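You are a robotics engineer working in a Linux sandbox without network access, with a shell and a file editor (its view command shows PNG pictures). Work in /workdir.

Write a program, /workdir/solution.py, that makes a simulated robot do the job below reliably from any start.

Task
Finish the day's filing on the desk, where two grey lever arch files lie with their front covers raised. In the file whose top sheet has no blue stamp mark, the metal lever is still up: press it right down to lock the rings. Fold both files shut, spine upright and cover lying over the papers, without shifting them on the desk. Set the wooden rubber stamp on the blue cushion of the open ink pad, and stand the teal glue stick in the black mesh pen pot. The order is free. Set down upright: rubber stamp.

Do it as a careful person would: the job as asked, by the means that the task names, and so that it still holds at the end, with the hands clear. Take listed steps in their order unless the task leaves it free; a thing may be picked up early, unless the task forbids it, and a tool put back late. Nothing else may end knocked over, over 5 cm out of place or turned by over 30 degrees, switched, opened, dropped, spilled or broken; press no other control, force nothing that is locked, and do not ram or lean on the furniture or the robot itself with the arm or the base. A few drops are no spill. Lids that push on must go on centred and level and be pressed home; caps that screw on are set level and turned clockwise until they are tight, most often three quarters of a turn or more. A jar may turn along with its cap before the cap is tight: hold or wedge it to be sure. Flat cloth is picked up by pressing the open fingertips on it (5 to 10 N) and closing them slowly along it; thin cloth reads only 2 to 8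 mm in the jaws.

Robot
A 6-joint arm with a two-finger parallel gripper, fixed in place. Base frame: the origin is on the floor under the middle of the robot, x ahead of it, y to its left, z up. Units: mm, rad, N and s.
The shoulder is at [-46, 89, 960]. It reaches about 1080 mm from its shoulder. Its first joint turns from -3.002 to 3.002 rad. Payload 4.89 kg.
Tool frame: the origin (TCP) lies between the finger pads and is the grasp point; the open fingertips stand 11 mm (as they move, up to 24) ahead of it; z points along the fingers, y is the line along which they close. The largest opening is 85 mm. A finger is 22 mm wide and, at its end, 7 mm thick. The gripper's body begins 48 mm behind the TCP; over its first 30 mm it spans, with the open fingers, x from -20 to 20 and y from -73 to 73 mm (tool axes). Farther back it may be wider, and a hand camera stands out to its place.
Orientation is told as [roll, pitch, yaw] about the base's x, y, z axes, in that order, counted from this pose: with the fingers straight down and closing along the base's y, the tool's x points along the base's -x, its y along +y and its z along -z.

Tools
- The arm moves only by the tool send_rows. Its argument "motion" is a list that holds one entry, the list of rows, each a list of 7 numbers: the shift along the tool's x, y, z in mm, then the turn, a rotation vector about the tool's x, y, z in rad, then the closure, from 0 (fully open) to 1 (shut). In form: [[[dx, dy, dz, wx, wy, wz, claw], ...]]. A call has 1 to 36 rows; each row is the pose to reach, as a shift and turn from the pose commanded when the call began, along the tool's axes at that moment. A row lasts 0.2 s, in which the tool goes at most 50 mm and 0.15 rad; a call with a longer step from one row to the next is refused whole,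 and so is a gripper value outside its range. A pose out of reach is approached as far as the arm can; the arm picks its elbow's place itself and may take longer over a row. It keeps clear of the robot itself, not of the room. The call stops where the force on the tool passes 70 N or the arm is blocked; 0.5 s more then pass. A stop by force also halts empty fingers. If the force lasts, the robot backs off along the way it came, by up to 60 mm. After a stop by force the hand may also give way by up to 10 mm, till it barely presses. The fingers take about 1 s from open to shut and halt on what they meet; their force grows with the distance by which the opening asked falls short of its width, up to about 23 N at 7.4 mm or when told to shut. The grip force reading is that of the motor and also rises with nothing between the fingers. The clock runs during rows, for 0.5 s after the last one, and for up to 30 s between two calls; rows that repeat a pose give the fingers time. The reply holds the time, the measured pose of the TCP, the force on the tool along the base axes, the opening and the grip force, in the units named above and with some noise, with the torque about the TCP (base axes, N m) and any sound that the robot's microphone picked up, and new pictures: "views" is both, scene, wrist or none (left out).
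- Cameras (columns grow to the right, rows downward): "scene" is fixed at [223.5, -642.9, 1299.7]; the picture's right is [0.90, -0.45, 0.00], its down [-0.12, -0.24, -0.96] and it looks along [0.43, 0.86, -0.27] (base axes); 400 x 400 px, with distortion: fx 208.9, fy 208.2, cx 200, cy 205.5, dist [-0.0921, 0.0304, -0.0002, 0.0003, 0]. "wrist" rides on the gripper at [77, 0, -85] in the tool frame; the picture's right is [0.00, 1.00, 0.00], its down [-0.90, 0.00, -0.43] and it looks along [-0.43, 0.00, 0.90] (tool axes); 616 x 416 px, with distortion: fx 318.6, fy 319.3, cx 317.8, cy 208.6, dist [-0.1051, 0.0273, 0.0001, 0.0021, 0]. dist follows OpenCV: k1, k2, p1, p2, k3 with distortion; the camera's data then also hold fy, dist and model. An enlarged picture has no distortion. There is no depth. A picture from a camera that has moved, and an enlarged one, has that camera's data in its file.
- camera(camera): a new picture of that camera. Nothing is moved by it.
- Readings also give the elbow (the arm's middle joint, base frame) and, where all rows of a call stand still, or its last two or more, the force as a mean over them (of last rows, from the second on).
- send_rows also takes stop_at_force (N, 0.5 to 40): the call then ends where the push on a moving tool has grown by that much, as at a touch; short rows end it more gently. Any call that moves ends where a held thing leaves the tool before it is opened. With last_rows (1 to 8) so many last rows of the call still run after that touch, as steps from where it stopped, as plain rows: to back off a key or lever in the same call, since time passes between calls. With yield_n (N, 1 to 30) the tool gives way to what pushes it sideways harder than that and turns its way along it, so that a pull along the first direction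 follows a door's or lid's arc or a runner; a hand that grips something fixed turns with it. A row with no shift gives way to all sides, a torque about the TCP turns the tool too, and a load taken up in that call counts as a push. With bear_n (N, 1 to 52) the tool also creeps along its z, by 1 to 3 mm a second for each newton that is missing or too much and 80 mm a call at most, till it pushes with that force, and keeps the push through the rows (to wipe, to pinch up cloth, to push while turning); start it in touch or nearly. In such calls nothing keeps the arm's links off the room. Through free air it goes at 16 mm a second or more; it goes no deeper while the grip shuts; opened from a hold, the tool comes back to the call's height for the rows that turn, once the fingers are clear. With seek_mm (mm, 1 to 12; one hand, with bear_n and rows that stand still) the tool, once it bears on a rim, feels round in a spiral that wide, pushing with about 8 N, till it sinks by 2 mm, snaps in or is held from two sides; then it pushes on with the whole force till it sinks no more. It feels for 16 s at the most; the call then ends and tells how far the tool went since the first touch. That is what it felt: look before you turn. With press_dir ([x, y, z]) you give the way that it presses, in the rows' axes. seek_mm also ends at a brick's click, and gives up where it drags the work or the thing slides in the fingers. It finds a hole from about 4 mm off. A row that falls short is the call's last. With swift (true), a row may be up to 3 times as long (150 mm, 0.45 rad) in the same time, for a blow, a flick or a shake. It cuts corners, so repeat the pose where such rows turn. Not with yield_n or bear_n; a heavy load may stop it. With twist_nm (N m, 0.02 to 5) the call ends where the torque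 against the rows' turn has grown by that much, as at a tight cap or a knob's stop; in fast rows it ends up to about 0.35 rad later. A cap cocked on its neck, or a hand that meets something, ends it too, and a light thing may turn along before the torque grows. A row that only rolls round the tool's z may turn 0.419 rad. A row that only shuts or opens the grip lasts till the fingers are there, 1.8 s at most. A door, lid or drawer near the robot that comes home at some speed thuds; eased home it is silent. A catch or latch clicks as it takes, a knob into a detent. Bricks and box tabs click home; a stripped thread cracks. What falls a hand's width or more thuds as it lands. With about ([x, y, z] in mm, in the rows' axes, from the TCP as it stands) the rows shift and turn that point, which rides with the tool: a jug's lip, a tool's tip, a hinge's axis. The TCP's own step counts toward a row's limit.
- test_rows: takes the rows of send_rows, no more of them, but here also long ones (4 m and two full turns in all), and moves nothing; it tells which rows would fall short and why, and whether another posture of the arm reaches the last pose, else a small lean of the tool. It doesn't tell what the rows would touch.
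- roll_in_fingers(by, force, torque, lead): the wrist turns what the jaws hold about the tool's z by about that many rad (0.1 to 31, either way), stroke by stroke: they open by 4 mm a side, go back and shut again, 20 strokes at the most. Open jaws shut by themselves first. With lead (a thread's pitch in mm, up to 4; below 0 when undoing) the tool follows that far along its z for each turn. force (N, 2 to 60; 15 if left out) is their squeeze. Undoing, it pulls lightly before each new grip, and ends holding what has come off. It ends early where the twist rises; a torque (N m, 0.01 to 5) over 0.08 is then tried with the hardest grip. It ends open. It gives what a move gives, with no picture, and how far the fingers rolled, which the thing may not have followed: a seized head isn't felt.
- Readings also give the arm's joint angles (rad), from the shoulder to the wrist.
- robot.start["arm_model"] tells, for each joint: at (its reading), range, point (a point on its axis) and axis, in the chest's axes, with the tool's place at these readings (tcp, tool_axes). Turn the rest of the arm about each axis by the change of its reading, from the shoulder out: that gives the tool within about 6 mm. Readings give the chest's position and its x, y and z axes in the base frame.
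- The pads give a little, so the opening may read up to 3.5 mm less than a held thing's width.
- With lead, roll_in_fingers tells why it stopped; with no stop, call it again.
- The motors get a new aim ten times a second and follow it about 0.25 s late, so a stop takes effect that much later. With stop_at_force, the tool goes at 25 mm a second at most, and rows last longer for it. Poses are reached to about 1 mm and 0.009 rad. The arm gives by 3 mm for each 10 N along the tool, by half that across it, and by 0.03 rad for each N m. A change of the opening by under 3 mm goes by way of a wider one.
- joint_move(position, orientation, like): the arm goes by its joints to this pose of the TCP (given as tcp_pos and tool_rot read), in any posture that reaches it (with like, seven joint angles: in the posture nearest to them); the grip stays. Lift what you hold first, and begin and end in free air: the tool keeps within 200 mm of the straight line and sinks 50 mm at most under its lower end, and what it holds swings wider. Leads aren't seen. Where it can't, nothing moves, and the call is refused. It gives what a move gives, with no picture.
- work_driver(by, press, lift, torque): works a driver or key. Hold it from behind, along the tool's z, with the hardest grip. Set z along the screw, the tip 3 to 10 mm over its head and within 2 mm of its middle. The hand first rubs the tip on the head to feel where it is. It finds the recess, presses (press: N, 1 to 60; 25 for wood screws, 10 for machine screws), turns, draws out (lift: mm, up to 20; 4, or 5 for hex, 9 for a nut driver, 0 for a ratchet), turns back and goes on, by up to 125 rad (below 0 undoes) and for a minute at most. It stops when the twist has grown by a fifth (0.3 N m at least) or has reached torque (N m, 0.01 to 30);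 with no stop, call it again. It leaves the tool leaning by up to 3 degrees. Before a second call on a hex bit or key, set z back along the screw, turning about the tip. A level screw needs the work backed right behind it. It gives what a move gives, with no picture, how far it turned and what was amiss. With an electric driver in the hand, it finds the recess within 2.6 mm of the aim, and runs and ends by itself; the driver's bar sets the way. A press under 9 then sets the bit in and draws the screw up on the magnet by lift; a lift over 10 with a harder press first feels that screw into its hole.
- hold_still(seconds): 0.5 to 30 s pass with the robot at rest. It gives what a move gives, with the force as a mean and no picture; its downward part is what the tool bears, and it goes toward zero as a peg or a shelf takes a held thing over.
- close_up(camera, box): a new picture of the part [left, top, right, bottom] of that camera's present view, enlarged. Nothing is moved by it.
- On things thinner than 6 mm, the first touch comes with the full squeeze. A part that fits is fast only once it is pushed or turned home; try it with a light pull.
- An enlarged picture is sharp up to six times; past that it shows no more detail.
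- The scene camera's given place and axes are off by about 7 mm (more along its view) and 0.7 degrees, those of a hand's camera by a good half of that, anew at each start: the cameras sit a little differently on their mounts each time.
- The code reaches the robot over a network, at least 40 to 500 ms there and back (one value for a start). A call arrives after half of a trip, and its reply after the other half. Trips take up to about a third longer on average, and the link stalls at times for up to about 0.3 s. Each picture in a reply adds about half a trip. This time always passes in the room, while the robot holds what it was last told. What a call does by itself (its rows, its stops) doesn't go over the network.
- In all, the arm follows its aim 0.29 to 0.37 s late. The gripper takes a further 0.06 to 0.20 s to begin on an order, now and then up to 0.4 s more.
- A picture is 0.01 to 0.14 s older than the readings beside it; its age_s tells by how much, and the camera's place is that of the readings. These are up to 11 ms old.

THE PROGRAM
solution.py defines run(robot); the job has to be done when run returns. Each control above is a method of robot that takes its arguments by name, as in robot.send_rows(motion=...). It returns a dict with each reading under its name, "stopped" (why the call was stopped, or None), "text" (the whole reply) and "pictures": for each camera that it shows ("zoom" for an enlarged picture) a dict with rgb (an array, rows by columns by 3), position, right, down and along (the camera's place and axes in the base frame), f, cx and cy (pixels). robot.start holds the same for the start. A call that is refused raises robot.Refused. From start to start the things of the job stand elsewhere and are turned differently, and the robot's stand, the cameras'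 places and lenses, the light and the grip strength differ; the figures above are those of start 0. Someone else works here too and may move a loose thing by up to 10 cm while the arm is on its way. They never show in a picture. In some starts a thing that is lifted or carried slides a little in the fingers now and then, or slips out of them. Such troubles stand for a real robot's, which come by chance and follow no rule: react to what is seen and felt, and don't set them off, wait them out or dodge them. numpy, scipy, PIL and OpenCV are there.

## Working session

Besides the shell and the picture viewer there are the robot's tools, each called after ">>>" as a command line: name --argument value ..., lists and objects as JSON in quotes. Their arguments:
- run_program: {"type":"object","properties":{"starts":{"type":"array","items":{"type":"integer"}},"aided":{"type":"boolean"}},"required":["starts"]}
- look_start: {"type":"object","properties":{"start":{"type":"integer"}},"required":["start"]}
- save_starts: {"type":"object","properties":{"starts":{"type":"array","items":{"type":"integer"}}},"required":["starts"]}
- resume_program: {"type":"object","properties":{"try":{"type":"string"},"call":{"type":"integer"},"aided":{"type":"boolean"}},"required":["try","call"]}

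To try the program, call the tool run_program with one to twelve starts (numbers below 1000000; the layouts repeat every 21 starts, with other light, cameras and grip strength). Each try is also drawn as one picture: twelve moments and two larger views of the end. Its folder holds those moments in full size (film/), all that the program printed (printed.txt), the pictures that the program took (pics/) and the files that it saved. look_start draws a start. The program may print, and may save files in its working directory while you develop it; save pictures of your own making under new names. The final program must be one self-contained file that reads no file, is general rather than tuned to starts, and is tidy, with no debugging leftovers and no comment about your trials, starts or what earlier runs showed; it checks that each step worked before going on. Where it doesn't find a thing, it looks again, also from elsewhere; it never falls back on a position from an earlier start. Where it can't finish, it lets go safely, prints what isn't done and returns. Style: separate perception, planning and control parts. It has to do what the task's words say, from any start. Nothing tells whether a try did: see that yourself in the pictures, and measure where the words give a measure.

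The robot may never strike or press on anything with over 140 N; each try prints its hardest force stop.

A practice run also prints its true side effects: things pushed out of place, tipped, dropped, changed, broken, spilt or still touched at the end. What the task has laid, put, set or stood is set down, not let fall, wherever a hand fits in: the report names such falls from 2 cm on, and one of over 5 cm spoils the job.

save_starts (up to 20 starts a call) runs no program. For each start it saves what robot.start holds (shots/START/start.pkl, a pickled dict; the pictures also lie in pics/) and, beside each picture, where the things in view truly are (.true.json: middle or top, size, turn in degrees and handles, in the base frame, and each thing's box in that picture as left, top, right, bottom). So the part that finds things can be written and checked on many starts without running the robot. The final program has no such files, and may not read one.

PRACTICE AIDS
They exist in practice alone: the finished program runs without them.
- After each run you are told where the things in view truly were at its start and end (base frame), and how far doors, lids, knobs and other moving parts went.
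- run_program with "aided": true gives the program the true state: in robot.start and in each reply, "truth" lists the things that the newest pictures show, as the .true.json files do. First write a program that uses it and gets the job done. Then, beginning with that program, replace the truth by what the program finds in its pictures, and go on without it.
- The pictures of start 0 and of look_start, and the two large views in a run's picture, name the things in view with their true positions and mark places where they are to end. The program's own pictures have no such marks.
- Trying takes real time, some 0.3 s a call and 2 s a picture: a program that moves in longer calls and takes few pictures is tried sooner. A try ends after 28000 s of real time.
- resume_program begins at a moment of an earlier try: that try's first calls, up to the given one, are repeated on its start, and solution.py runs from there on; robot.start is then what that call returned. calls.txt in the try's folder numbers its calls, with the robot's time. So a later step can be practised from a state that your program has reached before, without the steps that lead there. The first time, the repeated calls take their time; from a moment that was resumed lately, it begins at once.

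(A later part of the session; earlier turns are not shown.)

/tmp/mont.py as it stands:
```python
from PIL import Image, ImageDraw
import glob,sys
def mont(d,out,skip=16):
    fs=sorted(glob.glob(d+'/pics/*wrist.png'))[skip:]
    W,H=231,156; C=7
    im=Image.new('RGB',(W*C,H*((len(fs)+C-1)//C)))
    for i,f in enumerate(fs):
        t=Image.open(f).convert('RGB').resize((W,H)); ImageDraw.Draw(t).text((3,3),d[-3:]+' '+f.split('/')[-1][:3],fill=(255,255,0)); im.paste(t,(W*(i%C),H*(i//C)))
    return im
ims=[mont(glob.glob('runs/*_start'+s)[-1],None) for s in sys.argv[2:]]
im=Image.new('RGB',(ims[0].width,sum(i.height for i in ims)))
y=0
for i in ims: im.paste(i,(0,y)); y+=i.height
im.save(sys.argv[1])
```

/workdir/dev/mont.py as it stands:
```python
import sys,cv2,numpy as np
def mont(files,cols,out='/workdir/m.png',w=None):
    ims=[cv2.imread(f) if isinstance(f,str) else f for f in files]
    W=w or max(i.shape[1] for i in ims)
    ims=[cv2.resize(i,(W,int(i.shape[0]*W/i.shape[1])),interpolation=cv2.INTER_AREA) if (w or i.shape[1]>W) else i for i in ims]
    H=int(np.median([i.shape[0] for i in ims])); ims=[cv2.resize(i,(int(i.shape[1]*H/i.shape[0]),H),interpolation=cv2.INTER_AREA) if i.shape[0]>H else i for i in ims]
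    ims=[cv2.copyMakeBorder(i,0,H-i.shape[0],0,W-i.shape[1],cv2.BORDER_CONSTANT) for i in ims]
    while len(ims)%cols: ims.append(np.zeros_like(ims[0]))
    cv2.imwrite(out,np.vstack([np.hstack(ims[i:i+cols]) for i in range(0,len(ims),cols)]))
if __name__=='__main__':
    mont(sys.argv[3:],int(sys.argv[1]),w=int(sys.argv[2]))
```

```bash
cd /workdir; md5sum solution.py dev/clean_v2.py runs/036_start201/solution.py; for d in runs/036_start*; do echo $d calls $(wc -l < $d/calls.txt) cams $(grep -c camera $d/calls.txt) printed $(wc -c < $d/printed.txt); done; python3 /tmp/mont.py /tmp/a.png 202; python3 /tmp/mont.py /tmp/b.png 204 210
```

```text
ef7168ad2a52f43d5acd22ead9ad3059  solution.py
ef7168ad2a52f43d5acd22ead9ad3059  dev/clean_v2.py
ef7168ad2a52f43d5acd22ead9ad3059  runs/036_start201/solution.py
runs/036_start201 calls 239 cams 39 printed 0
runs/036_start202 calls 301 cams 52 printed 0
runs/036_start203 calls 241 cams 39 printed 0
runs/036_start204 calls 264 cams 44 printed 0
runs/036_start205 calls 239 cams 39 printed 0
runs/036_start206 calls 242 cams 39 printed 0
runs/036_start207 calls 244 cams 39 printed 0
runs/036_start208 calls 241 cams 39 printed 0
runs/036_start209 calls 244 cams 39 printed 0
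runs/036_start210 calls 249 cams 41 printed 0
runs/036_start211 calls 241 cams 39 printed 0
```

View /tmp/a.png

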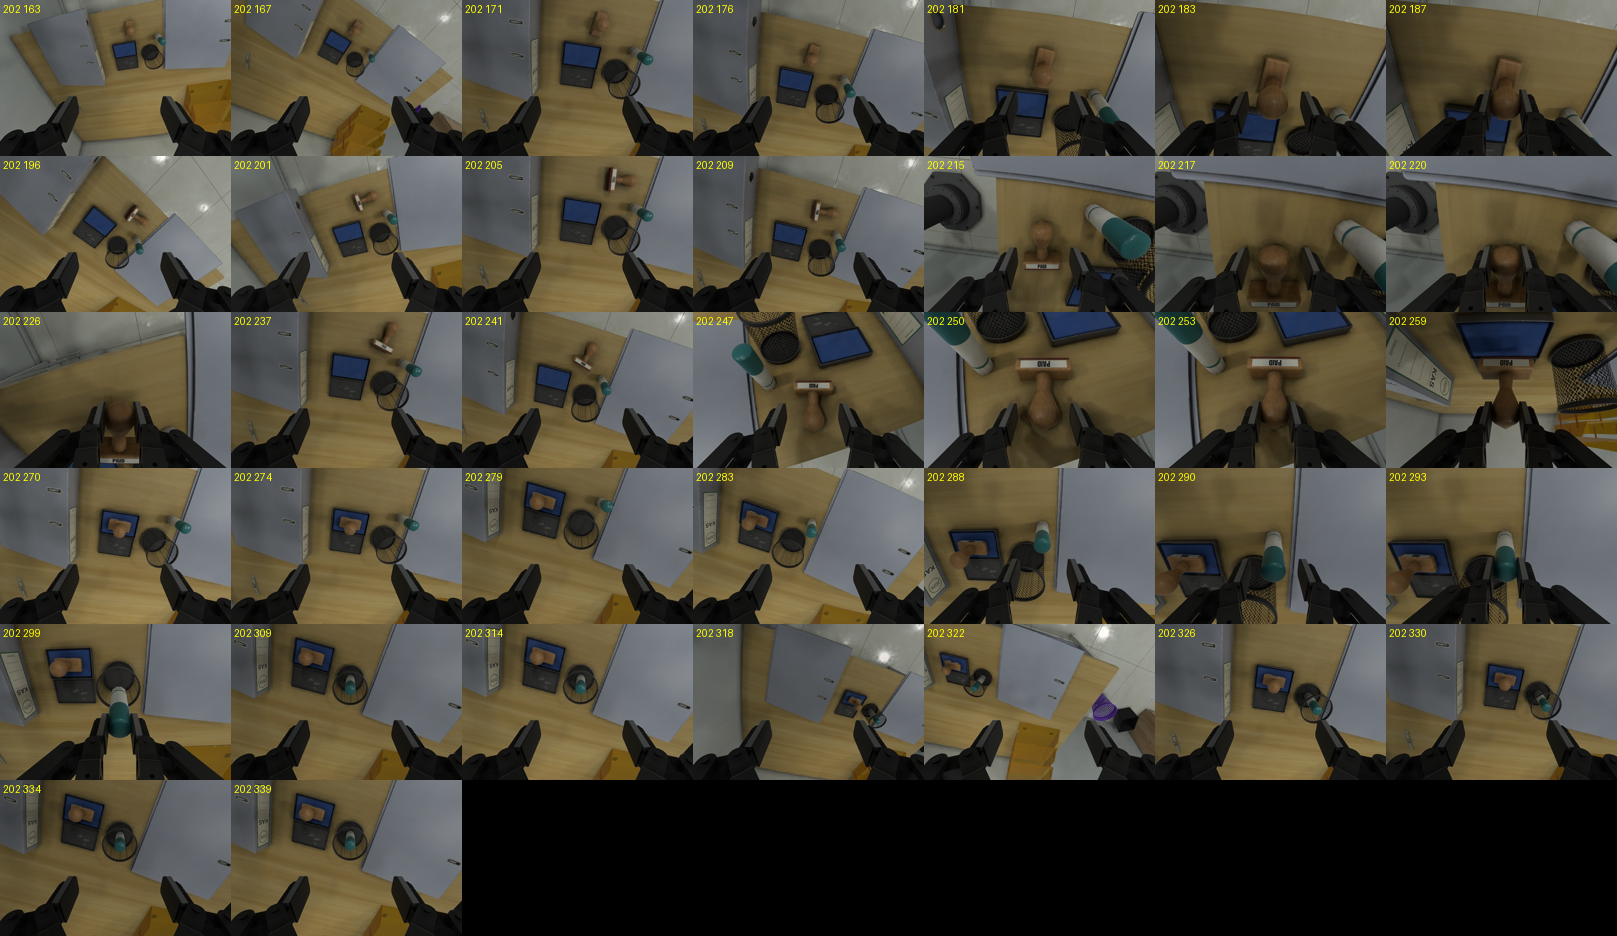

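View /tmp/b.png

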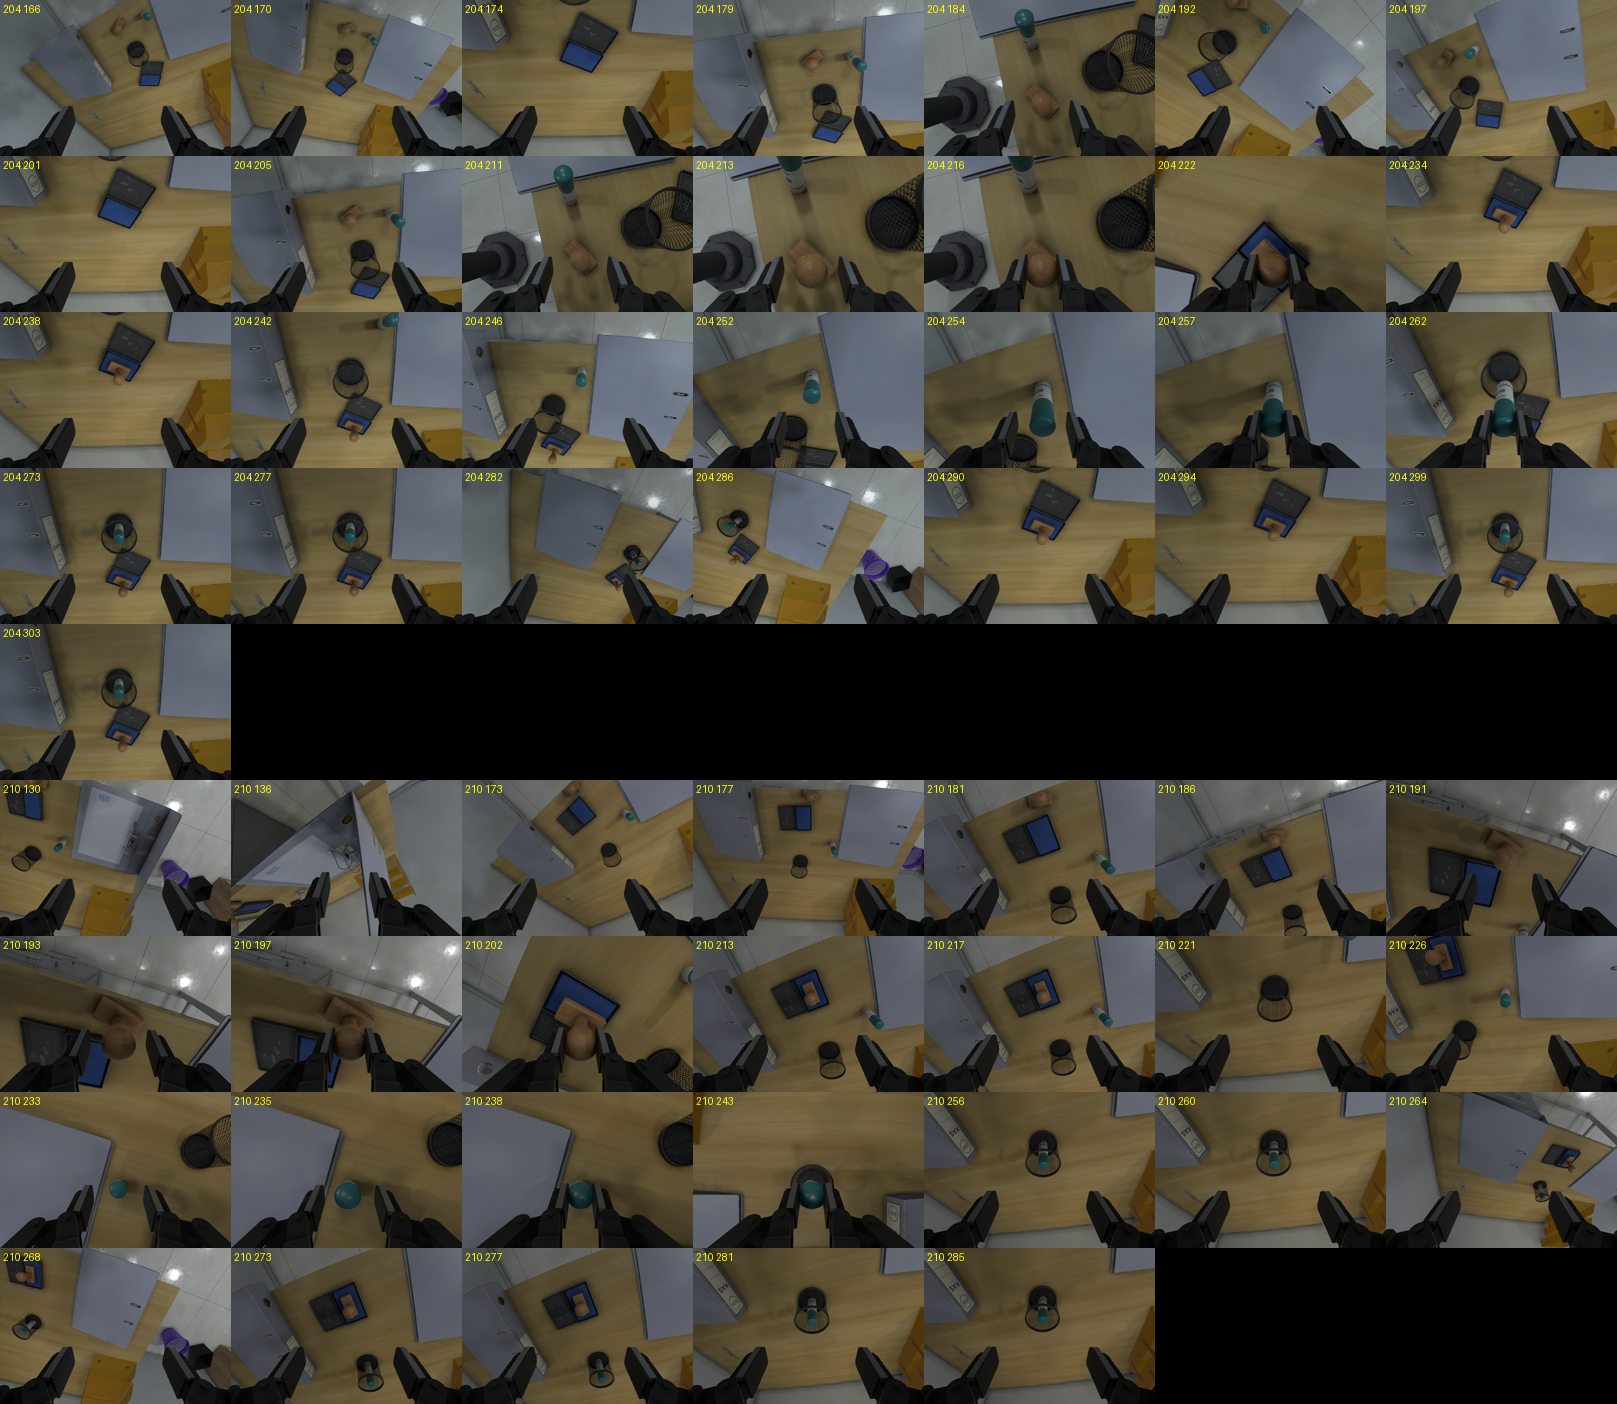

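>>> run_program --starts '[212,213,214,215,216,217,218,219,220,221]'

```text
start 212: the program ran to its end; ended at 408 s after 253 calls; force stops 0; side effects: none; picture: runs/037_start212/film.png
truly, at the start (base frame, mm): voucher file spine middle [774.0, -114.0, 751.0], turned to 0.0 degrees (shut 90.0, open 0.0); bill file spine middle [774.0, 559.0, 751.0], turned to 0.0 degrees (shut 90.0, open 0.0); rubber stamp middle [692.0, 17.0, 789.0], turned 178.0 degrees; ink pad top [845.0, 10.0, 764.0], turned -64.0 degrees; glue stick middle [656.0, -36.0, 798.0], turned -165.0 degrees; pen pot middle [1046.0, 250.0, 799.0], turned 174.0 degrees
truly, at the end (base frame, mm): voucher file spine middle [776.0, -152.0, 786.0], turned to 93.3 degrees (shut 90.0, open 0.0); bill file spine middle [777.0, 523.0, 787.0], turned to 90.5 degrees (shut 90.0, open 0.0); rubber stamp middle [844.0, 10.0, 803.0], turned 116.0 degrees; ink pad top [845.0, 10.0, 764.0], turned -64.0 degrees; glue stick middle [1048.0, 253.0, 802.0], turned -150.0 degrees; pen pot middle [1046.0, 250.0, 799.0], turned 174.0 degrees; bill file cover middle [773.0, 382.0, 789.0], turned to 102.3 degrees (shut 101.0, open 0.0); ink pad middle [878.0, 26.0, 758.0], turned -64.0 degrees; bill file middle [773.0, 382.0, 776.0], turned -90.0 degrees
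truly, parts that move: voucher file spine turns from 90 (shut) to 0 (open) degrees: 0 at the start, 0 to 93.4 on the way, 93.3 at the end; bill file spine turns from 90 (shut) to 0 (open) degrees: 0 at the start, 0 to 90.7 on the way, 90.5 at the end; voucher file lever turns from 0 (shut) to 68 (open) degrees: 68 at the start, -0 to 68 on the way, -0 at the end; bill file cover turns from 101 (shut) to 0 (open) degrees: 108 at the start, 101.6 to 108 on the way, 102.3 at the end; bill file arches turns from 0 (shut) to 25 (open) degrees: -0 at the start, -0 to -0 on the way, -0 at the end; bill file lever turns from 0 (shut) to 68 (open) degrees: -0 at the start, -0 to -0 on the way, -0 at the end; voucher file cover turns from 101 (shut) to 0 (open) degrees: 108 at the start, 100.1 to 108 on the way, 100.2 at the end; voucher file arches turns from 0 (shut) to 25 (open) degrees: 24 at the start, -0 to 24 on the way, -0 at the end

start 213: the program ran to its end; ended at 427 s after 241 calls; force stops 0; side effects: none; picture: runs/037_start213/film.png
truly, at the start (base frame, mm): voucher file lever middle [679.0, 411.0, 814.0], turned to 68.0 degrees (shut 0.0, open 68.0); voucher file spine middle [627.0, 467.0, 751.0], turned to 0.0 degrees (shut 90.0, open 0.0); bill file spine middle [140.0, 954.0, 751.0], turned to 0.0 degrees (shut 90.0, open 0.0); rubber stamp middle [440.0, 515.0, 789.0], turned -152.0 degrees; ink pad top [609.0, 644.0, 764.0], turned -31.0 degrees; glue stick middle [406.0, 564.0, 798.0], turned 94.0 degrees; pen pot middle [584.0, 837.0, 799.0], turned -71.0 degrees; voucher file cover middle [631.0, 458.0, 887.0], turned to 108.0 degrees (shut 101.0, open 0.0); voucher file arches middle [658.0, 431.0, 789.0], turned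 to 24.0 degrees (shut 0.0, open 25.0); cash voucher middle [747.0, 341.0, 753.0], its own corners [[575.0, 302.0, 753.0], [724.0, 154.0, 753.0], [933.0, 365.0, 753.0], [784.0, 513.0, 753.0]], 100% lying open; voucher file middle [750.0, 339.0, 776.0], turned -45.0 degrees; cash voucher middle [749.0, 343.0, 753.0], its own corners [[576.0, 308.0, 753.0], [722.0, 158.0, 753.0], [935.0, 364.0, 753.0], [789.0, 515.0, 753.0]], 100% lying open; cash voucher middle [753.0, 344.0, 754.0], its own corners [[581.0, 309.0, 753.0], [727.0, 158.0, 753.0], [940.0, 366.0, 753.0], [794.0, 516.0, 753.0]], 100% lying open
truly, at the end (base frame, mm): voucher file spine middle [654.0, 444.0, 787.0], turned to 91.0 degrees (shut 90.0, open 0.0); bill file spine middle [167.0, 929.0, 787.0], turned to 90.5 degrees (shut 90.0, open 0.0); rubber stamp middle [607.0, 644.0, 803.0], turned 147.0 degrees; ink pad top [609.0, 644.0, 764.0], turned -31.0 degrees; glue stick middle [585.0, 841.0, 802.0], turned 94.0 degrees; pen pot middle [584.0, 837.0, 799.0], turned -71.0 degrees; ink pad middle [628.0, 675.0, 758.0], turned -31.0 degrees; bill file cover middle [263.0, 827.0, 789.0], turned to 102.3 degrees (shut 101.0, open 0.0)
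truly, parts that move: voucher file lever turns from 0 (shut) to 68 (open) degrees: 68 at the start, -0 to 68 on the way, -0 at the end; voucher file spine turns from 90 (shut) to 0 (open) degrees: 0 at the start, 0 to 91 on the way, 91 at the end; bill file spine turns from 90 (shut) to 0 (open) degrees: 0 at the start, 0 to 90.5 on the way, 90.5 at the end; voucher file cover turns from 101 (shut) to 0 (open) degrees: 108 at the start, 102.5 to 108 on the way, 102.5 at the end; voucher file arches turns from 0 (shut) to 25 (open) degrees: 24 at the start, -0 to 24 on the way, -0 at the end; bill file cover turns from 101 (shut) to 0 (open) degrees: 108 at the start, 101.8 to 108 on the way, 102.3 at the end; bill file arches turns from 0 (shut) to 25 (open) degrees: -0 at the start, -0 to -0 on the way, -0 at the end; bill file lever turns from 0 (shut) to 68 (open) degrees: -0 at the start, -0 to -0 on the way, -0 at the end

start 214: the program ran to its end; ended at 420 s after 241 calls; force stops 0; side effects: none; picture: runs/037_start214/film.png
truly, at the start (base frame, mm): voucher file spine middle [774.0, -114.0, 751.0], turned to 0.0 degrees (shut 90.0, open 0.0); bill file spine middle [774.0, 601.0, 751.0], turned to 0.0 degrees (shut 90.0, open 0.0); rubber stamp middle [687.0, 16.0, 789.0], turned 88.0 degrees; ink pad top [843.0, 38.0, 764.0], turned 99.0 degrees; glue stick middle [666.0, 210.0, 798.0], turned -172.0 degrees; pen pot middle [1039.0, 85.0, 799.0], turned -61.0 degrees; voucher file cover middle [770.0, -123.0, 887.0], turned to 108.0 degrees (shut 101.0, open 0.0); ink pad middle [807.0, 33.0, 758.0], turned 99.0 degrees
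truly, at the end (base frame, mm): voucher file spine middle [775.0, -148.0, 787.0], turned to 91.0 degrees (shut 90.0, open 0.0); bill file spine middle [775.0, 563.0, 787.0], turned to 92.3 degrees (shut 90.0, open 0.0); rubber stamp middle [842.0, 37.0, 803.0], turned 99.0 degrees; ink pad top [843.0, 38.0, 764.0], turned 99.0 degrees; glue stick middle [1041.0, 85.0, 802.0], turned 173.0 degrees; pen pot middle [1039.0, 85.0, 799.0], turned -61.0 degrees; ink pad middle [807.0, 33.0, 758.0], turned 99.0 degrees
truly, parts that move: voucher file spine turns from 90 (shut) to 0 (open) degrees: 0 at the start, 0 to 91 on the way, 91 at the end; bill file spine turns from 90 (shut) to 0 (open) degrees: 0 at the start, 0 to 92.8 on the way, 92.3 at the end; voucher file cover turns from 101 (shut) to 0 (open) degrees: 108 at the start, 102.2 to 108 on the way, 102.5 at the end; voucher file lever turns from 0 (shut) to 68 (open) degrees: 68 at the start, -0 to 68 on the way, -0 at the end; bill file cover turns from 101 (shut) to 0 (open) degrees: 108 at the start, 100 to 108 on the way, 100.4 at the end; bill file arches turns from 0 (shut) to 25 (open) degrees: -0 at the start, -0 to -0 on the way, -0 at the end; bill file lever turns from 0 (shut) to 68 (open) degrees: -0 at the start, -0 to -0 on the way, -0 at the end; voucher file arches turns from 0 (shut) to 25 (open) degrees: 24 at the start, -0 to 24 on the way, -0 at the end

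start 215: the program ran to its end; ended at 367 s after 244 calls; force stops 0; side effects: none; picture: runs/037_start215/film.png
truly, at the start (base frame, mm): voucher file spine middle [431.0, -663.0, 751.0], turned to 0.0 degrees (shut 90.0, open 0.0); bill file spine middle [924.0, -170.0, 751.0], turned to 0.0 degrees (shut 90.0, open 0.0); rubber stamp middle [518.0, -413.0, 789.0], turned -21.0 degrees; ink pad top [713.0, -723.0, 764.0], turned -54.0 degrees; glue stick middle [588.0, -373.0, 798.0], turned -78.0 degrees; pen pot middle [569.0, -558.0, 799.0], turned 115.0 degrees
truly, at the end (base frame, mm): voucher file spine middle [405.0, -691.0, 787.0], turned to 91.1 degrees (shut 90.0, open 0.0); bill file spine middle [899.0, -198.0, 787.0], turned to 92.2 degrees (shut 90.0, open 0.0); rubber stamp middle [712.0, -724.0, 803.0], turned -54.0 degrees; ink pad top [713.0, -723.0, 764.0], turned -54.0 degrees; glue stick middle [569.0, -559.0, 802.0], turned -93.0 degrees; pen pot middle [569.0, -558.0, 799.0], turned 115.0 degrees; voucher file arches middle [385.0, -705.0, 787.0], turned to -0.0 degrees (shut 0.0, open 25.0)
truly, parts that move: voucher file spine turns from 90 (shut) to 0 (open) degrees: 0 at the start, 0 to 92 on the way, 91.1 at the end; bill file spine turns from 90 (shut) to 0 (open) degrees: 0 at the start, 0 to 92.2 on the way, 92.2 at the end; bill file cover turns from 101 (shut) to 0 (open) degrees: 108 at the start, 100.6 to 108 on the way, 100.6 at the end; bill file arches turns from 0 (shut) to 25 (open) degrees: -0 at the start, -0 to -0 on the way, -0 at the end; bill file lever turns from 0 (shut) to 68 (open) degrees: -0 at the start, -0 to -0 on the way, -0 at the end; voucher file cover turns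 from 101 (shut) to 0 (open) degrees: 108 at the start, 101.5 to 108 on the way, 102.4 at the end; voucher file arches turns from 0 (shut) to 25 (open) degrees: 24 at the start, -0 to 24 on the way, -0 at the end; voucher file lever turns from 0 (shut) to 68 (open) degrees: 68 at the start, -0 to 68 on the way, -0 at the end

start 216: the program ran to its end; ended at 495 s after 241 calls; force stops 0; side effects: none; picture: runs/037_start216/film.png
truly, at the start (base frame, mm): voucher file spine middle [431.0, -663.0, 751.0], turned to 0.0 degrees (shut 90.0, open 0.0); bill file spine middle [918.0, -176.0, 751.0], turned to 0.0 degrees (shut 90.0, open 0.0); rubber stamp middle [418.0, -524.0, 789.0], turned 115.0 degrees; ink pad top [593.0, -535.0, 764.0], turned -131.0 degrees; glue stick middle [507.0, -511.0, 798.0], turned 172.0 degrees; pen pot middle [740.0, -635.0, 799.0], turned -141.0 degrees
truly, at the end (base frame, mm): voucher file spine middle [406.0, -690.0, 787.0], turned to 91.0 degrees (shut 90.0, open 0.0); bill file spine middle [892.0, -204.0, 787.0], turned to 92.3 degrees (shut 90.0, open 0.0); rubber stamp middle [593.0, -535.0, 803.0], turned 49.0 degrees; ink pad top [593.0, -535.0, 764.0], turned -131.0 degrees; glue stick middle [741.0, -636.0, 802.0], turned 172.0 degrees; pen pot middle [740.0, -635.0, 799.0], turned -141.0 degrees; ink pad middle [620.0, -559.0, 758.0], turned -131.0 degrees
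truly, parts that move: voucher file spine turns from 90 (shut) to 0 (open) degrees: 0 at the start, 0 to 91 on the way, 91 at the end; bill file spine turns from 90 (shut) to 0 (open) degrees: 0 at the start, 0 to 92.3 on the way, 92.3 at the end; bill file cover turns from 101 (shut) to 0 (open) degrees: 108 at the start, 100.5 to 108 on the way, 100.5 at the end; bill file arches turns from 0 (shut) to 25 (open) degrees: -0 at the start, -0 to -0 on the way, -0 at the end; bill file lever turns from 0 (shut) to 68 (open) degrees: -0 at the start, -0 to -0 on the way, -0 at the end; voucher file cover turns from 101 (shut) to 0 (open) degrees: 108 at the start, 102.1 to 108 on the way, 102.5 at the end; voucher file arches turns from 0 (shut) to 25 (open) degrees: 24 at the start, -0 to 24 on the way, -0 at the end; voucher file lever turns from 0 (shut) to 68 (open) degrees: 68 at the start, -0 to 68 on the way, -0 at the end

start 217: the program ran to its end; ended at 395 s after 256 calls; force stops 0; side effects: none; picture: runs/037_start217/film.png
truly, at the start (base frame, mm): voucher file lever middle [482.0, -608.0, 814.0], turned to 68.0 degrees (shut 0.0, open 68.0); voucher file spine middle [538.0, -557.0, 751.0], turned to 0.0 degrees (shut 90.0, open 0.0); bill file spine middle [1030.0, -64.0, 751.0], turned to 0.0 degrees (shut 90.0, open 0.0); rubber stamp middle [588.0, -415.0, 789.0], turned 59.0 degrees; ink pad top [673.0, -442.0, 764.0], turned -133.0 degrees; glue stick middle [728.0, -276.0, 798.0], turned -71.0 degrees; pen pot middle [878.0, -516.0, 799.0], turned -4.0 degrees
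truly, at the end (base frame, mm): voucher file spine middle [511.0, -585.0, 786.0], turned to 93.0 degrees (shut 90.0, open 0.0); bill file spine middle [1005.0, -91.0, 787.0], turned to 91.1 degrees (shut 90.0, open 0.0); rubber stamp middle [673.0, -441.0, 803.0], turned 47.0 degrees; ink pad top [673.0, -442.0, 764.0], turned -133.0 degrees; glue stick middle [879.0, -516.0, 802.0], turned -86.0 degrees; pen pot middle [878.0, -516.0, 799.0], turned -4.0 degrees; ink pad middle [699.0, -467.0, 758.0], turned -133.0 degrees
truly, parts that move: voucher file lever turns from 0 (shut) to 68 (open) degrees: 68 at the start, -0 to 68 on the way, -0 at the end; voucher file spine turns from 90 (shut) to 0 (open) degrees: 0 at the start, 0 to 93.1 on the way, 93 at the end; bill file spine turns from 90 (shut) to 0 (open) degrees: 0 at the start, 0 to 91.3 on the way, 91.1 at the end; voucher file cover turns from 101 (shut) to 0 (open) degrees: 108 at the start, 100.4 to 108 on the way, 100.4 at the end; voucher file arches turns from 0 (shut) to 25 (open) degrees: 24 at the start, -0 to 24 on the way, -0 at the end; bill file cover turns from 101 (shut) to 0 (open) degrees: 108 at the start, 101.5 to 108 on the way, 101.6 at the end; bill file arches turns from 0 (shut) to 25 (open) degrees: -0 at the start, -0 to -0 on the way, -0 at the end; bill file lever turns from 0 (shut) to 68 (open) degrees: -0 at the start, -0 to -0 on the way, -0 at the end

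start 218: the program ran to its end; ended at 415 s after 241 calls; force stops 0; side effects: none; picture: runs/037_start218/film.png
truly, at the start (base frame, mm): voucher file spine middle [628.0, 467.0, 751.0], turned to 0.0 degrees (shut 90.0, open 0.0); bill file spine middle [195.0, 899.0, 751.0], turned to 0.0 degrees (shut 90.0, open 0.0); rubber stamp middle [500.0, 449.0, 789.0], turned 18.0 degrees; ink pad top [573.0, 641.0, 764.0], turned -165.0 degrees; glue stick middle [470.0, 674.0, 798.0], turned -117.0 degrees; pen pot middle [665.0, 761.0, 799.0], turned 82.0 degrees; voucher file cover middle [632.0, 457.0, 887.0], turned to 108.0 degrees (shut 101.0, open 0.0); voucher file arches middle [658.0, 431.0, 789.0], turned to 24.0 degrees (shut 0.0, open 25.0)
truly, at the end (base frame, mm): voucher file spine middle [654.0, 442.0, 787.0], turned to 91.0 degrees (shut 90.0, open 0.0); bill file spine middle [221.0, 874.0, 787.0], turned to 90.9 degrees (shut 90.0, open 0.0); rubber stamp middle [576.0, 644.0, 803.0], turned 15.0 degrees; ink pad top [573.0, 641.0, 764.0], turned -165.0 degrees; glue stick middle [665.0, 762.0, 802.0], turned -117.0 degrees; pen pot middle [665.0, 761.0, 799.0], turned 82.0 degrees; ink pad middle [582.0, 606.0, 758.0], turned -165.0 degrees
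truly, parts that move: voucher file spine turns from 90 (shut) to 0 (open) degrees: 0 at the start, 0 to 91 on the way, 91 at the end; bill file spine turns from 90 (shut) to 0 (open) degrees: 0 at the start, 0 to 91.1 on the way, 90.9 at the end; voucher file cover turns from 101 (shut) to 0 (open) degrees: 108 at the start, 102.1 to 108 on the way, 102.5 at the end; voucher file arches turns from 0 (shut) to 25 (open) degrees: 24 at the start, -0 to 24 on the way, -0 at the end; voucher file lever turns from 0 (shut) to 68 (open) degrees: 68 at the start, -0 to 68 on the way, -0 at the end; bill file cover turns from 101 (shut) to 0 (open) degrees: 108 at the start, 101.7 to 108 on the way, 101.9 at the end; bill file arches turns from 0 (shut) to 25 (open) degrees: -0 at the start, -0 to -0 on the way, -0 at the end; bill file lever turns from 0 (shut) to 68 (open) degrees: -0 at the start, -0 to -0 on the way, -0 at the end

start 219: the program ran to its end; ended at 439 s after 244 calls; force stops 0; side effects: none; picture: runs/037_start219/film.png
truly, at the start (base frame, mm): voucher file spine middle [467.0, -557.0, 751.0], turned to 0.0 degrees (shut 90.0, open 0.0); bill file spine middle [898.0, -125.0, 751.0], turned to 0.0 degrees (shut 90.0, open 0.0); rubber stamp middle [575.0, -330.0, 789.0], turned -79.0 degrees; ink pad top [756.0, -626.0, 764.0], turned 174.0 degrees; glue stick middle [451.0, -383.0, 798.0], turned 78.0 degrees; pen pot middle [646.0, -416.0, 799.0], turned 112.0 degrees; stamped bill middle [762.0, -247.0, 753.0], its own corners [[739.0, -71.0, 753.0], [589.0, -210.0, 753.0], [785.0, -413.0, 753.0], [935.0, -283.0, 753.0]], 100% lying open; filed bill middle [770.0, -241.0, 753.0], its own corners [[739.0, -72.0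, 753.0], [589.0, -213.0, 753.0], [786.0, -423.0, 753.0], [936.0, -282.0, 753.0]], 100% lying open; bill file middle [771.0, -248.0, 776.0], turned -135.0 degrees; bill file cover middle [888.0, -130.0, 888.0], turned to 108.0 degrees (shut 101.0, open 0.0); voucher file cover middle [458.0, -561.0, 887.0], turned to 108.0 degrees (shut 101.0, open 0.0); bill file lever middle [820.0, -154.0, 768.0], turned to -0.0 degrees (shut 0.0, open 68.0); bill file arches middle [853.0, -165.0, 787.0], turned to -0.0 degrees (shut 0.0, open 25.0); voucher file upper eyelet spring middle [481.0, -540.0, 789.0], slid to -0.0 (shut 0.0, open 2.0)
truly, at the end (base frame, mm): voucher file spine middle [441.0, -584.0, 786.0], turned to 93.0 degrees (shut 90.0, open 0.0); bill file spine middle [873.0, -152.0, 787.0], turned to 91.9 degrees (shut 90.0, open 0.0); rubber stamp middle [759.0, -626.0, 803.0], turned 174.0 degrees; ink pad top [756.0, -626.0, 764.0], turned 174.0 degrees; glue stick middle [646.0, -417.0, 802.0], turned 93.0 degrees; pen pot middle [646.0, -416.0, 799.0], turned 112.0 degrees; bill file cover middle [770.0, -250.0, 789.0], turned to 100.9 degrees (shut 101.0, open 0.0); bill file middle [771.0, -249.0, 776.0], turned -135.0 degrees
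truly, parts that move: voucher file spine turns from 90 (shut) to 0 (open) degrees: 0 at the start, 0 to 93.6 on the way, 93 at the end; bill file spine turns from 90 (shut) to 0 (open) degrees: 0 at the start, 0 to 92.1 on the way, 91.9 at the end; bill file cover turns from 101 (shut) to 0 (open) degrees: 108 at the start, 100.7 to 108 on the way, 100.9 at the end; voucher file cover turns from 101 (shut) to 0 (open) degrees: 108 at the start, 99.9 to 108 on the way, 100.5 at the end; bill file lever turns from 0 (shut) to 68 (open) degrees: -0 at the start, -0 to -0 on the way, -0 at the end; bill file arches turns from 0 (shut) to 25 (open) degrees: -0 at the start, -0 to -0 on the way, -0 at the end; voucher file upper eyelet spring slides from 0 (shut) to 2 (open) mm: -0 at the start, -0 to -0 on the way, -0 at the end; voucher file lever turns from 0 (shut) to 68 (open) degrees: 68 at the start, -0 to 68 on the way, -0 at the end

start 220: the program ran to its end; ended at 347 s after 243 calls; force stops 0; side effects: none; picture: runs/037_start220/film.png
truly, at the start (base frame, mm): voucher file spine middle [628.0, 467.0, 751.0], turned to 0.0 degrees (shut 90.0, open 0.0); bill file spine middle [201.0, 894.0, 751.0], turned to 0.0 degrees (shut 90.0, open 0.0); rubber stamp middle [412.0, 496.0, 789.0], turned 149.0 degrees; ink pad top [580.0, 557.0, 764.0], turned -45.0 degrees; glue stick middle [490.0, 506.0, 798.0], turned -106.0 degrees; pen pot middle [489.0, 646.0, 799.0], turned -48.0 degrees; bill file cover middle [205.0, 884.0, 888.0], turned to 108.0 degrees (shut 101.0, open 0.0); bill file lever middle [230.0, 816.0, 768.0], turned to -0.0 degrees (shut 0.0, open 68.0); bill file arches middle [240.0, 849.0, 787.0], turned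 to -0.0 degrees (shut 0.0, open 25.0); stamped bill middle [322.0, 757.0, 753.0], its own corners [[146.0, 735.0, 753.0], [285.0, 585.0, 753.0], [488.0, 781.0, 753.0], [358.0, 930.0, 753.0]], 100% lying open; filed bill middle [316.0, 765.0, 753.0], its own corners [[147.0, 735.0, 753.0], [288.0, 585.0, 753.0], [498.0, 781.0, 753.0], [357.0, 932.0, 753.0]], 100% lying open; bill file middle [323.0, 766.0, 776.0], turned -45.0 degrees
truly, at the end (base frame, mm): voucher file spine middle [654.0, 441.0, 787.0], turned to 91.6 degrees (shut 90.0, open 0.0); bill file spine middle [228.0, 869.0, 787.0], turned to 91.8 degrees (shut 90.0, open 0.0); rubber stamp middle [580.0, 557.0, 803.0], turned 136.0 degrees; ink pad top [580.0, 557.0, 764.0], turned -45.0 degrees; glue stick middle [490.0, 647.0, 802.0], turned -83.0 degrees; pen pot middle [489.0, 646.0, 799.0], turned -48.0 degrees; ink pad middle [605.0, 582.0, 758.0], turned -45.0 degrees; bill file cover middle [325.0, 766.0, 789.0], turned to 101.0 degrees (shut 101.0, open 0.0); stamped bill middle [323.0, 757.0, 753.0], its own corners [[147.0, 736.0, 753.0], [285.0, 585.0, 753.0], [488.0, 781.0, 753.0], [359.0, 930.0, 753.0]], 100% lying open; bill file middle [324.0, 767.0, 776.0], turned -45.0 degrees
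truly, parts that move: voucher file spine turns from 90 (shut) to 0 (open) degrees: 0 at the start, 0 to 91.6 on the way, 91.6 at the end; bill file spine turns from 90 (shut) to 0 (open) degrees: 0 at the start, 0 to 91.8 on the way, 91.8 at the end; bill file cover turns from 101 (shut) to 0 (open) degrees: 108 at the start, 101 to 108 on the way, 101 at the end; bill file lever turns from 0 (shut) to 68 (open) degrees: -0 at the start, -0 to -0 on the way, -0 at the end; bill file arches turns from 0 (shut) to 25 (open) degrees: -0 at the start, -0 to -0 on the way, -0 at the end; voucher file lever turns from 0 (shut) to 68 (open) degrees: 68 at the start, -0 to 68 on the way, -0 at the end; voucher file cover turns from 101 (shut) to 0 (open) degrees: 108 at the start, 101.9 to 108 on the way, 101.9 at the end; voucher file arches turns from 0 (shut) to 25 (open) degrees: 24 at the start, -0 to 24 on the way, -0 at the end

start 221: the program ran to its end; ended at 409 s after 241 calls; force stops 0; side effects: none; picture: runs/037_start221/film.png
truly, at the start (base frame, mm): voucher file spine middle [502.0, -663.0, 751.0], turned to 0.0 degrees (shut 90.0, open 0.0); bill file spine middle [979.0, -186.0, 751.0], turned to 0.0 degrees (shut 90.0, open 0.0); rubber stamp middle [547.0, -449.0, 789.0], turned 13.0 degrees; ink pad top [590.0, -613.0, 764.0], turned -32.0 degrees; glue stick middle [707.0, -509.0, 798.0], turned -123.0 degrees; pen pot middle [778.0, -693.0, 799.0], turned 78.0 degrees
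truly, at the end (base frame, mm): voucher file spine middle [477.0, -690.0, 787.0], turned to 91.0 degrees (shut 90.0, open 0.0); rubber stamp middle [591.0, -614.0, 803.0], turned -33.0 degrees; ink pad top [590.0, -613.0, 764.0], turned -32.0 degrees; glue stick middle [777.0, -690.0, 802.0], turned -138.0 degrees; pen pot middle [778.0, -693.0, 799.0], turned 78.0 degrees; ink pad middle [610.0, -583.0, 758.0], turned -32.0 degrees; voucher file arches middle [457.0, -704.0, 787.0], turned to -0.0 degrees (shut 0.0, open 25.0)
truly, parts that move: voucher file spine turns from 90 (shut) to 0 (open) degrees: 0 at the start, 0 to 91 on the way, 91 at the end; bill file spine turns from 90 (shut) to 0 (open) degrees: 0 at the start, 0 to 90.8 on the way, 90.6 at the end; voucher file lever turns from 0 (shut) to 68 (open) degrees: 68 at the start, -0 to 68 on the way, -0 at the end; bill file cover turns from 101 (shut) to 0 (open) degrees: 108 at the start, 101.8 to 108 on the way, 102.2 at the end; bill file arches turns from 0 (shut) to 25 (open) degrees: -0 at the start, -0 to -0 on the way, -0 at the end; bill file lever turns from 0 (shut) to 68 (open) degrees: -0 at the start, -0 to -0 on the way, -0 at the end; voucher file cover turns from 101 (shut) to 0 (open) degrees: 108 at the start, 102 to 108 on the way, 102.5 at the end; voucher file arches turns from 0 (shut) to 25 (open) degrees: 24 at the start, -0 to 24 on the way, -0 at the end
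```

```bash
cd /workdir; md5sum solution.py; for d in runs/037_start*; do echo $d calls $(wc -l < $d/calls.txt) cams $(grep -c camera $d/calls.txt) printed $(wc -c < $d/printed.txt); done
```

```text
ef7168ad2a52f43d5acd22ead9ad3059  solution.py
runs/037_start212 calls 253 cams 39 printed 0
runs/037_start213 calls 241 cams 39 printed 0
runs/037_start214 calls 241 cams 39 printed 0
runs/037_start215 calls 244 cams 39 printed 0
runs/037_start216 calls 241 cams 39 printed 0
runs/037_start217 calls 256 cams 42 printed 0
runs/037_start218 calls 241 cams 39 printed 0
runs/037_start219 calls 244 cams 39 printed 0
runs/037_start220 calls 243 cams 40 printed 0
runs/037_start221 calls 241 cams 39 printed 0
```

```bash
cd /workdir; python3 - <<'E'
from PIL import Image, ImageDraw
import glob
ds=sorted(glob.glob('runs/036_start*')+glob.glob('runs/037_start*'))
W,H=130,170
im=Image.new('RGB',(W*12+20,H*7))
for i,d in enumerate(ds):
    fs=sorted(glob.glob(d+'/pics/*wrist.png'))
    for j,k in enumerate((-18,-17,-10,-9)):
        t=Image.open(fs[k]).convert('RGB').crop((215,120,415,381)).resize((W,H)).point(lambda v:min(255,int(v*1.4)))
        ImageDraw.Draw(t).text((3,3),d[-3:]+' '+fs[k].split('/')[-1][:3],fill=(255,255,0)); im.paste(t,((W*4+10)*(i%3)+W*j,H*(i//3)))
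im.save('/tmp/g.png')
E
python3 /tmp/mont.py /tmp/h.png 217 220; python3 -m py_compile solution.py; awk 'length>100' solution.py | wc -l; grep -n "open(\|pickle\|truth\|print(" solution.py
```

```text
0
1892:        print("Not done:", line)
```

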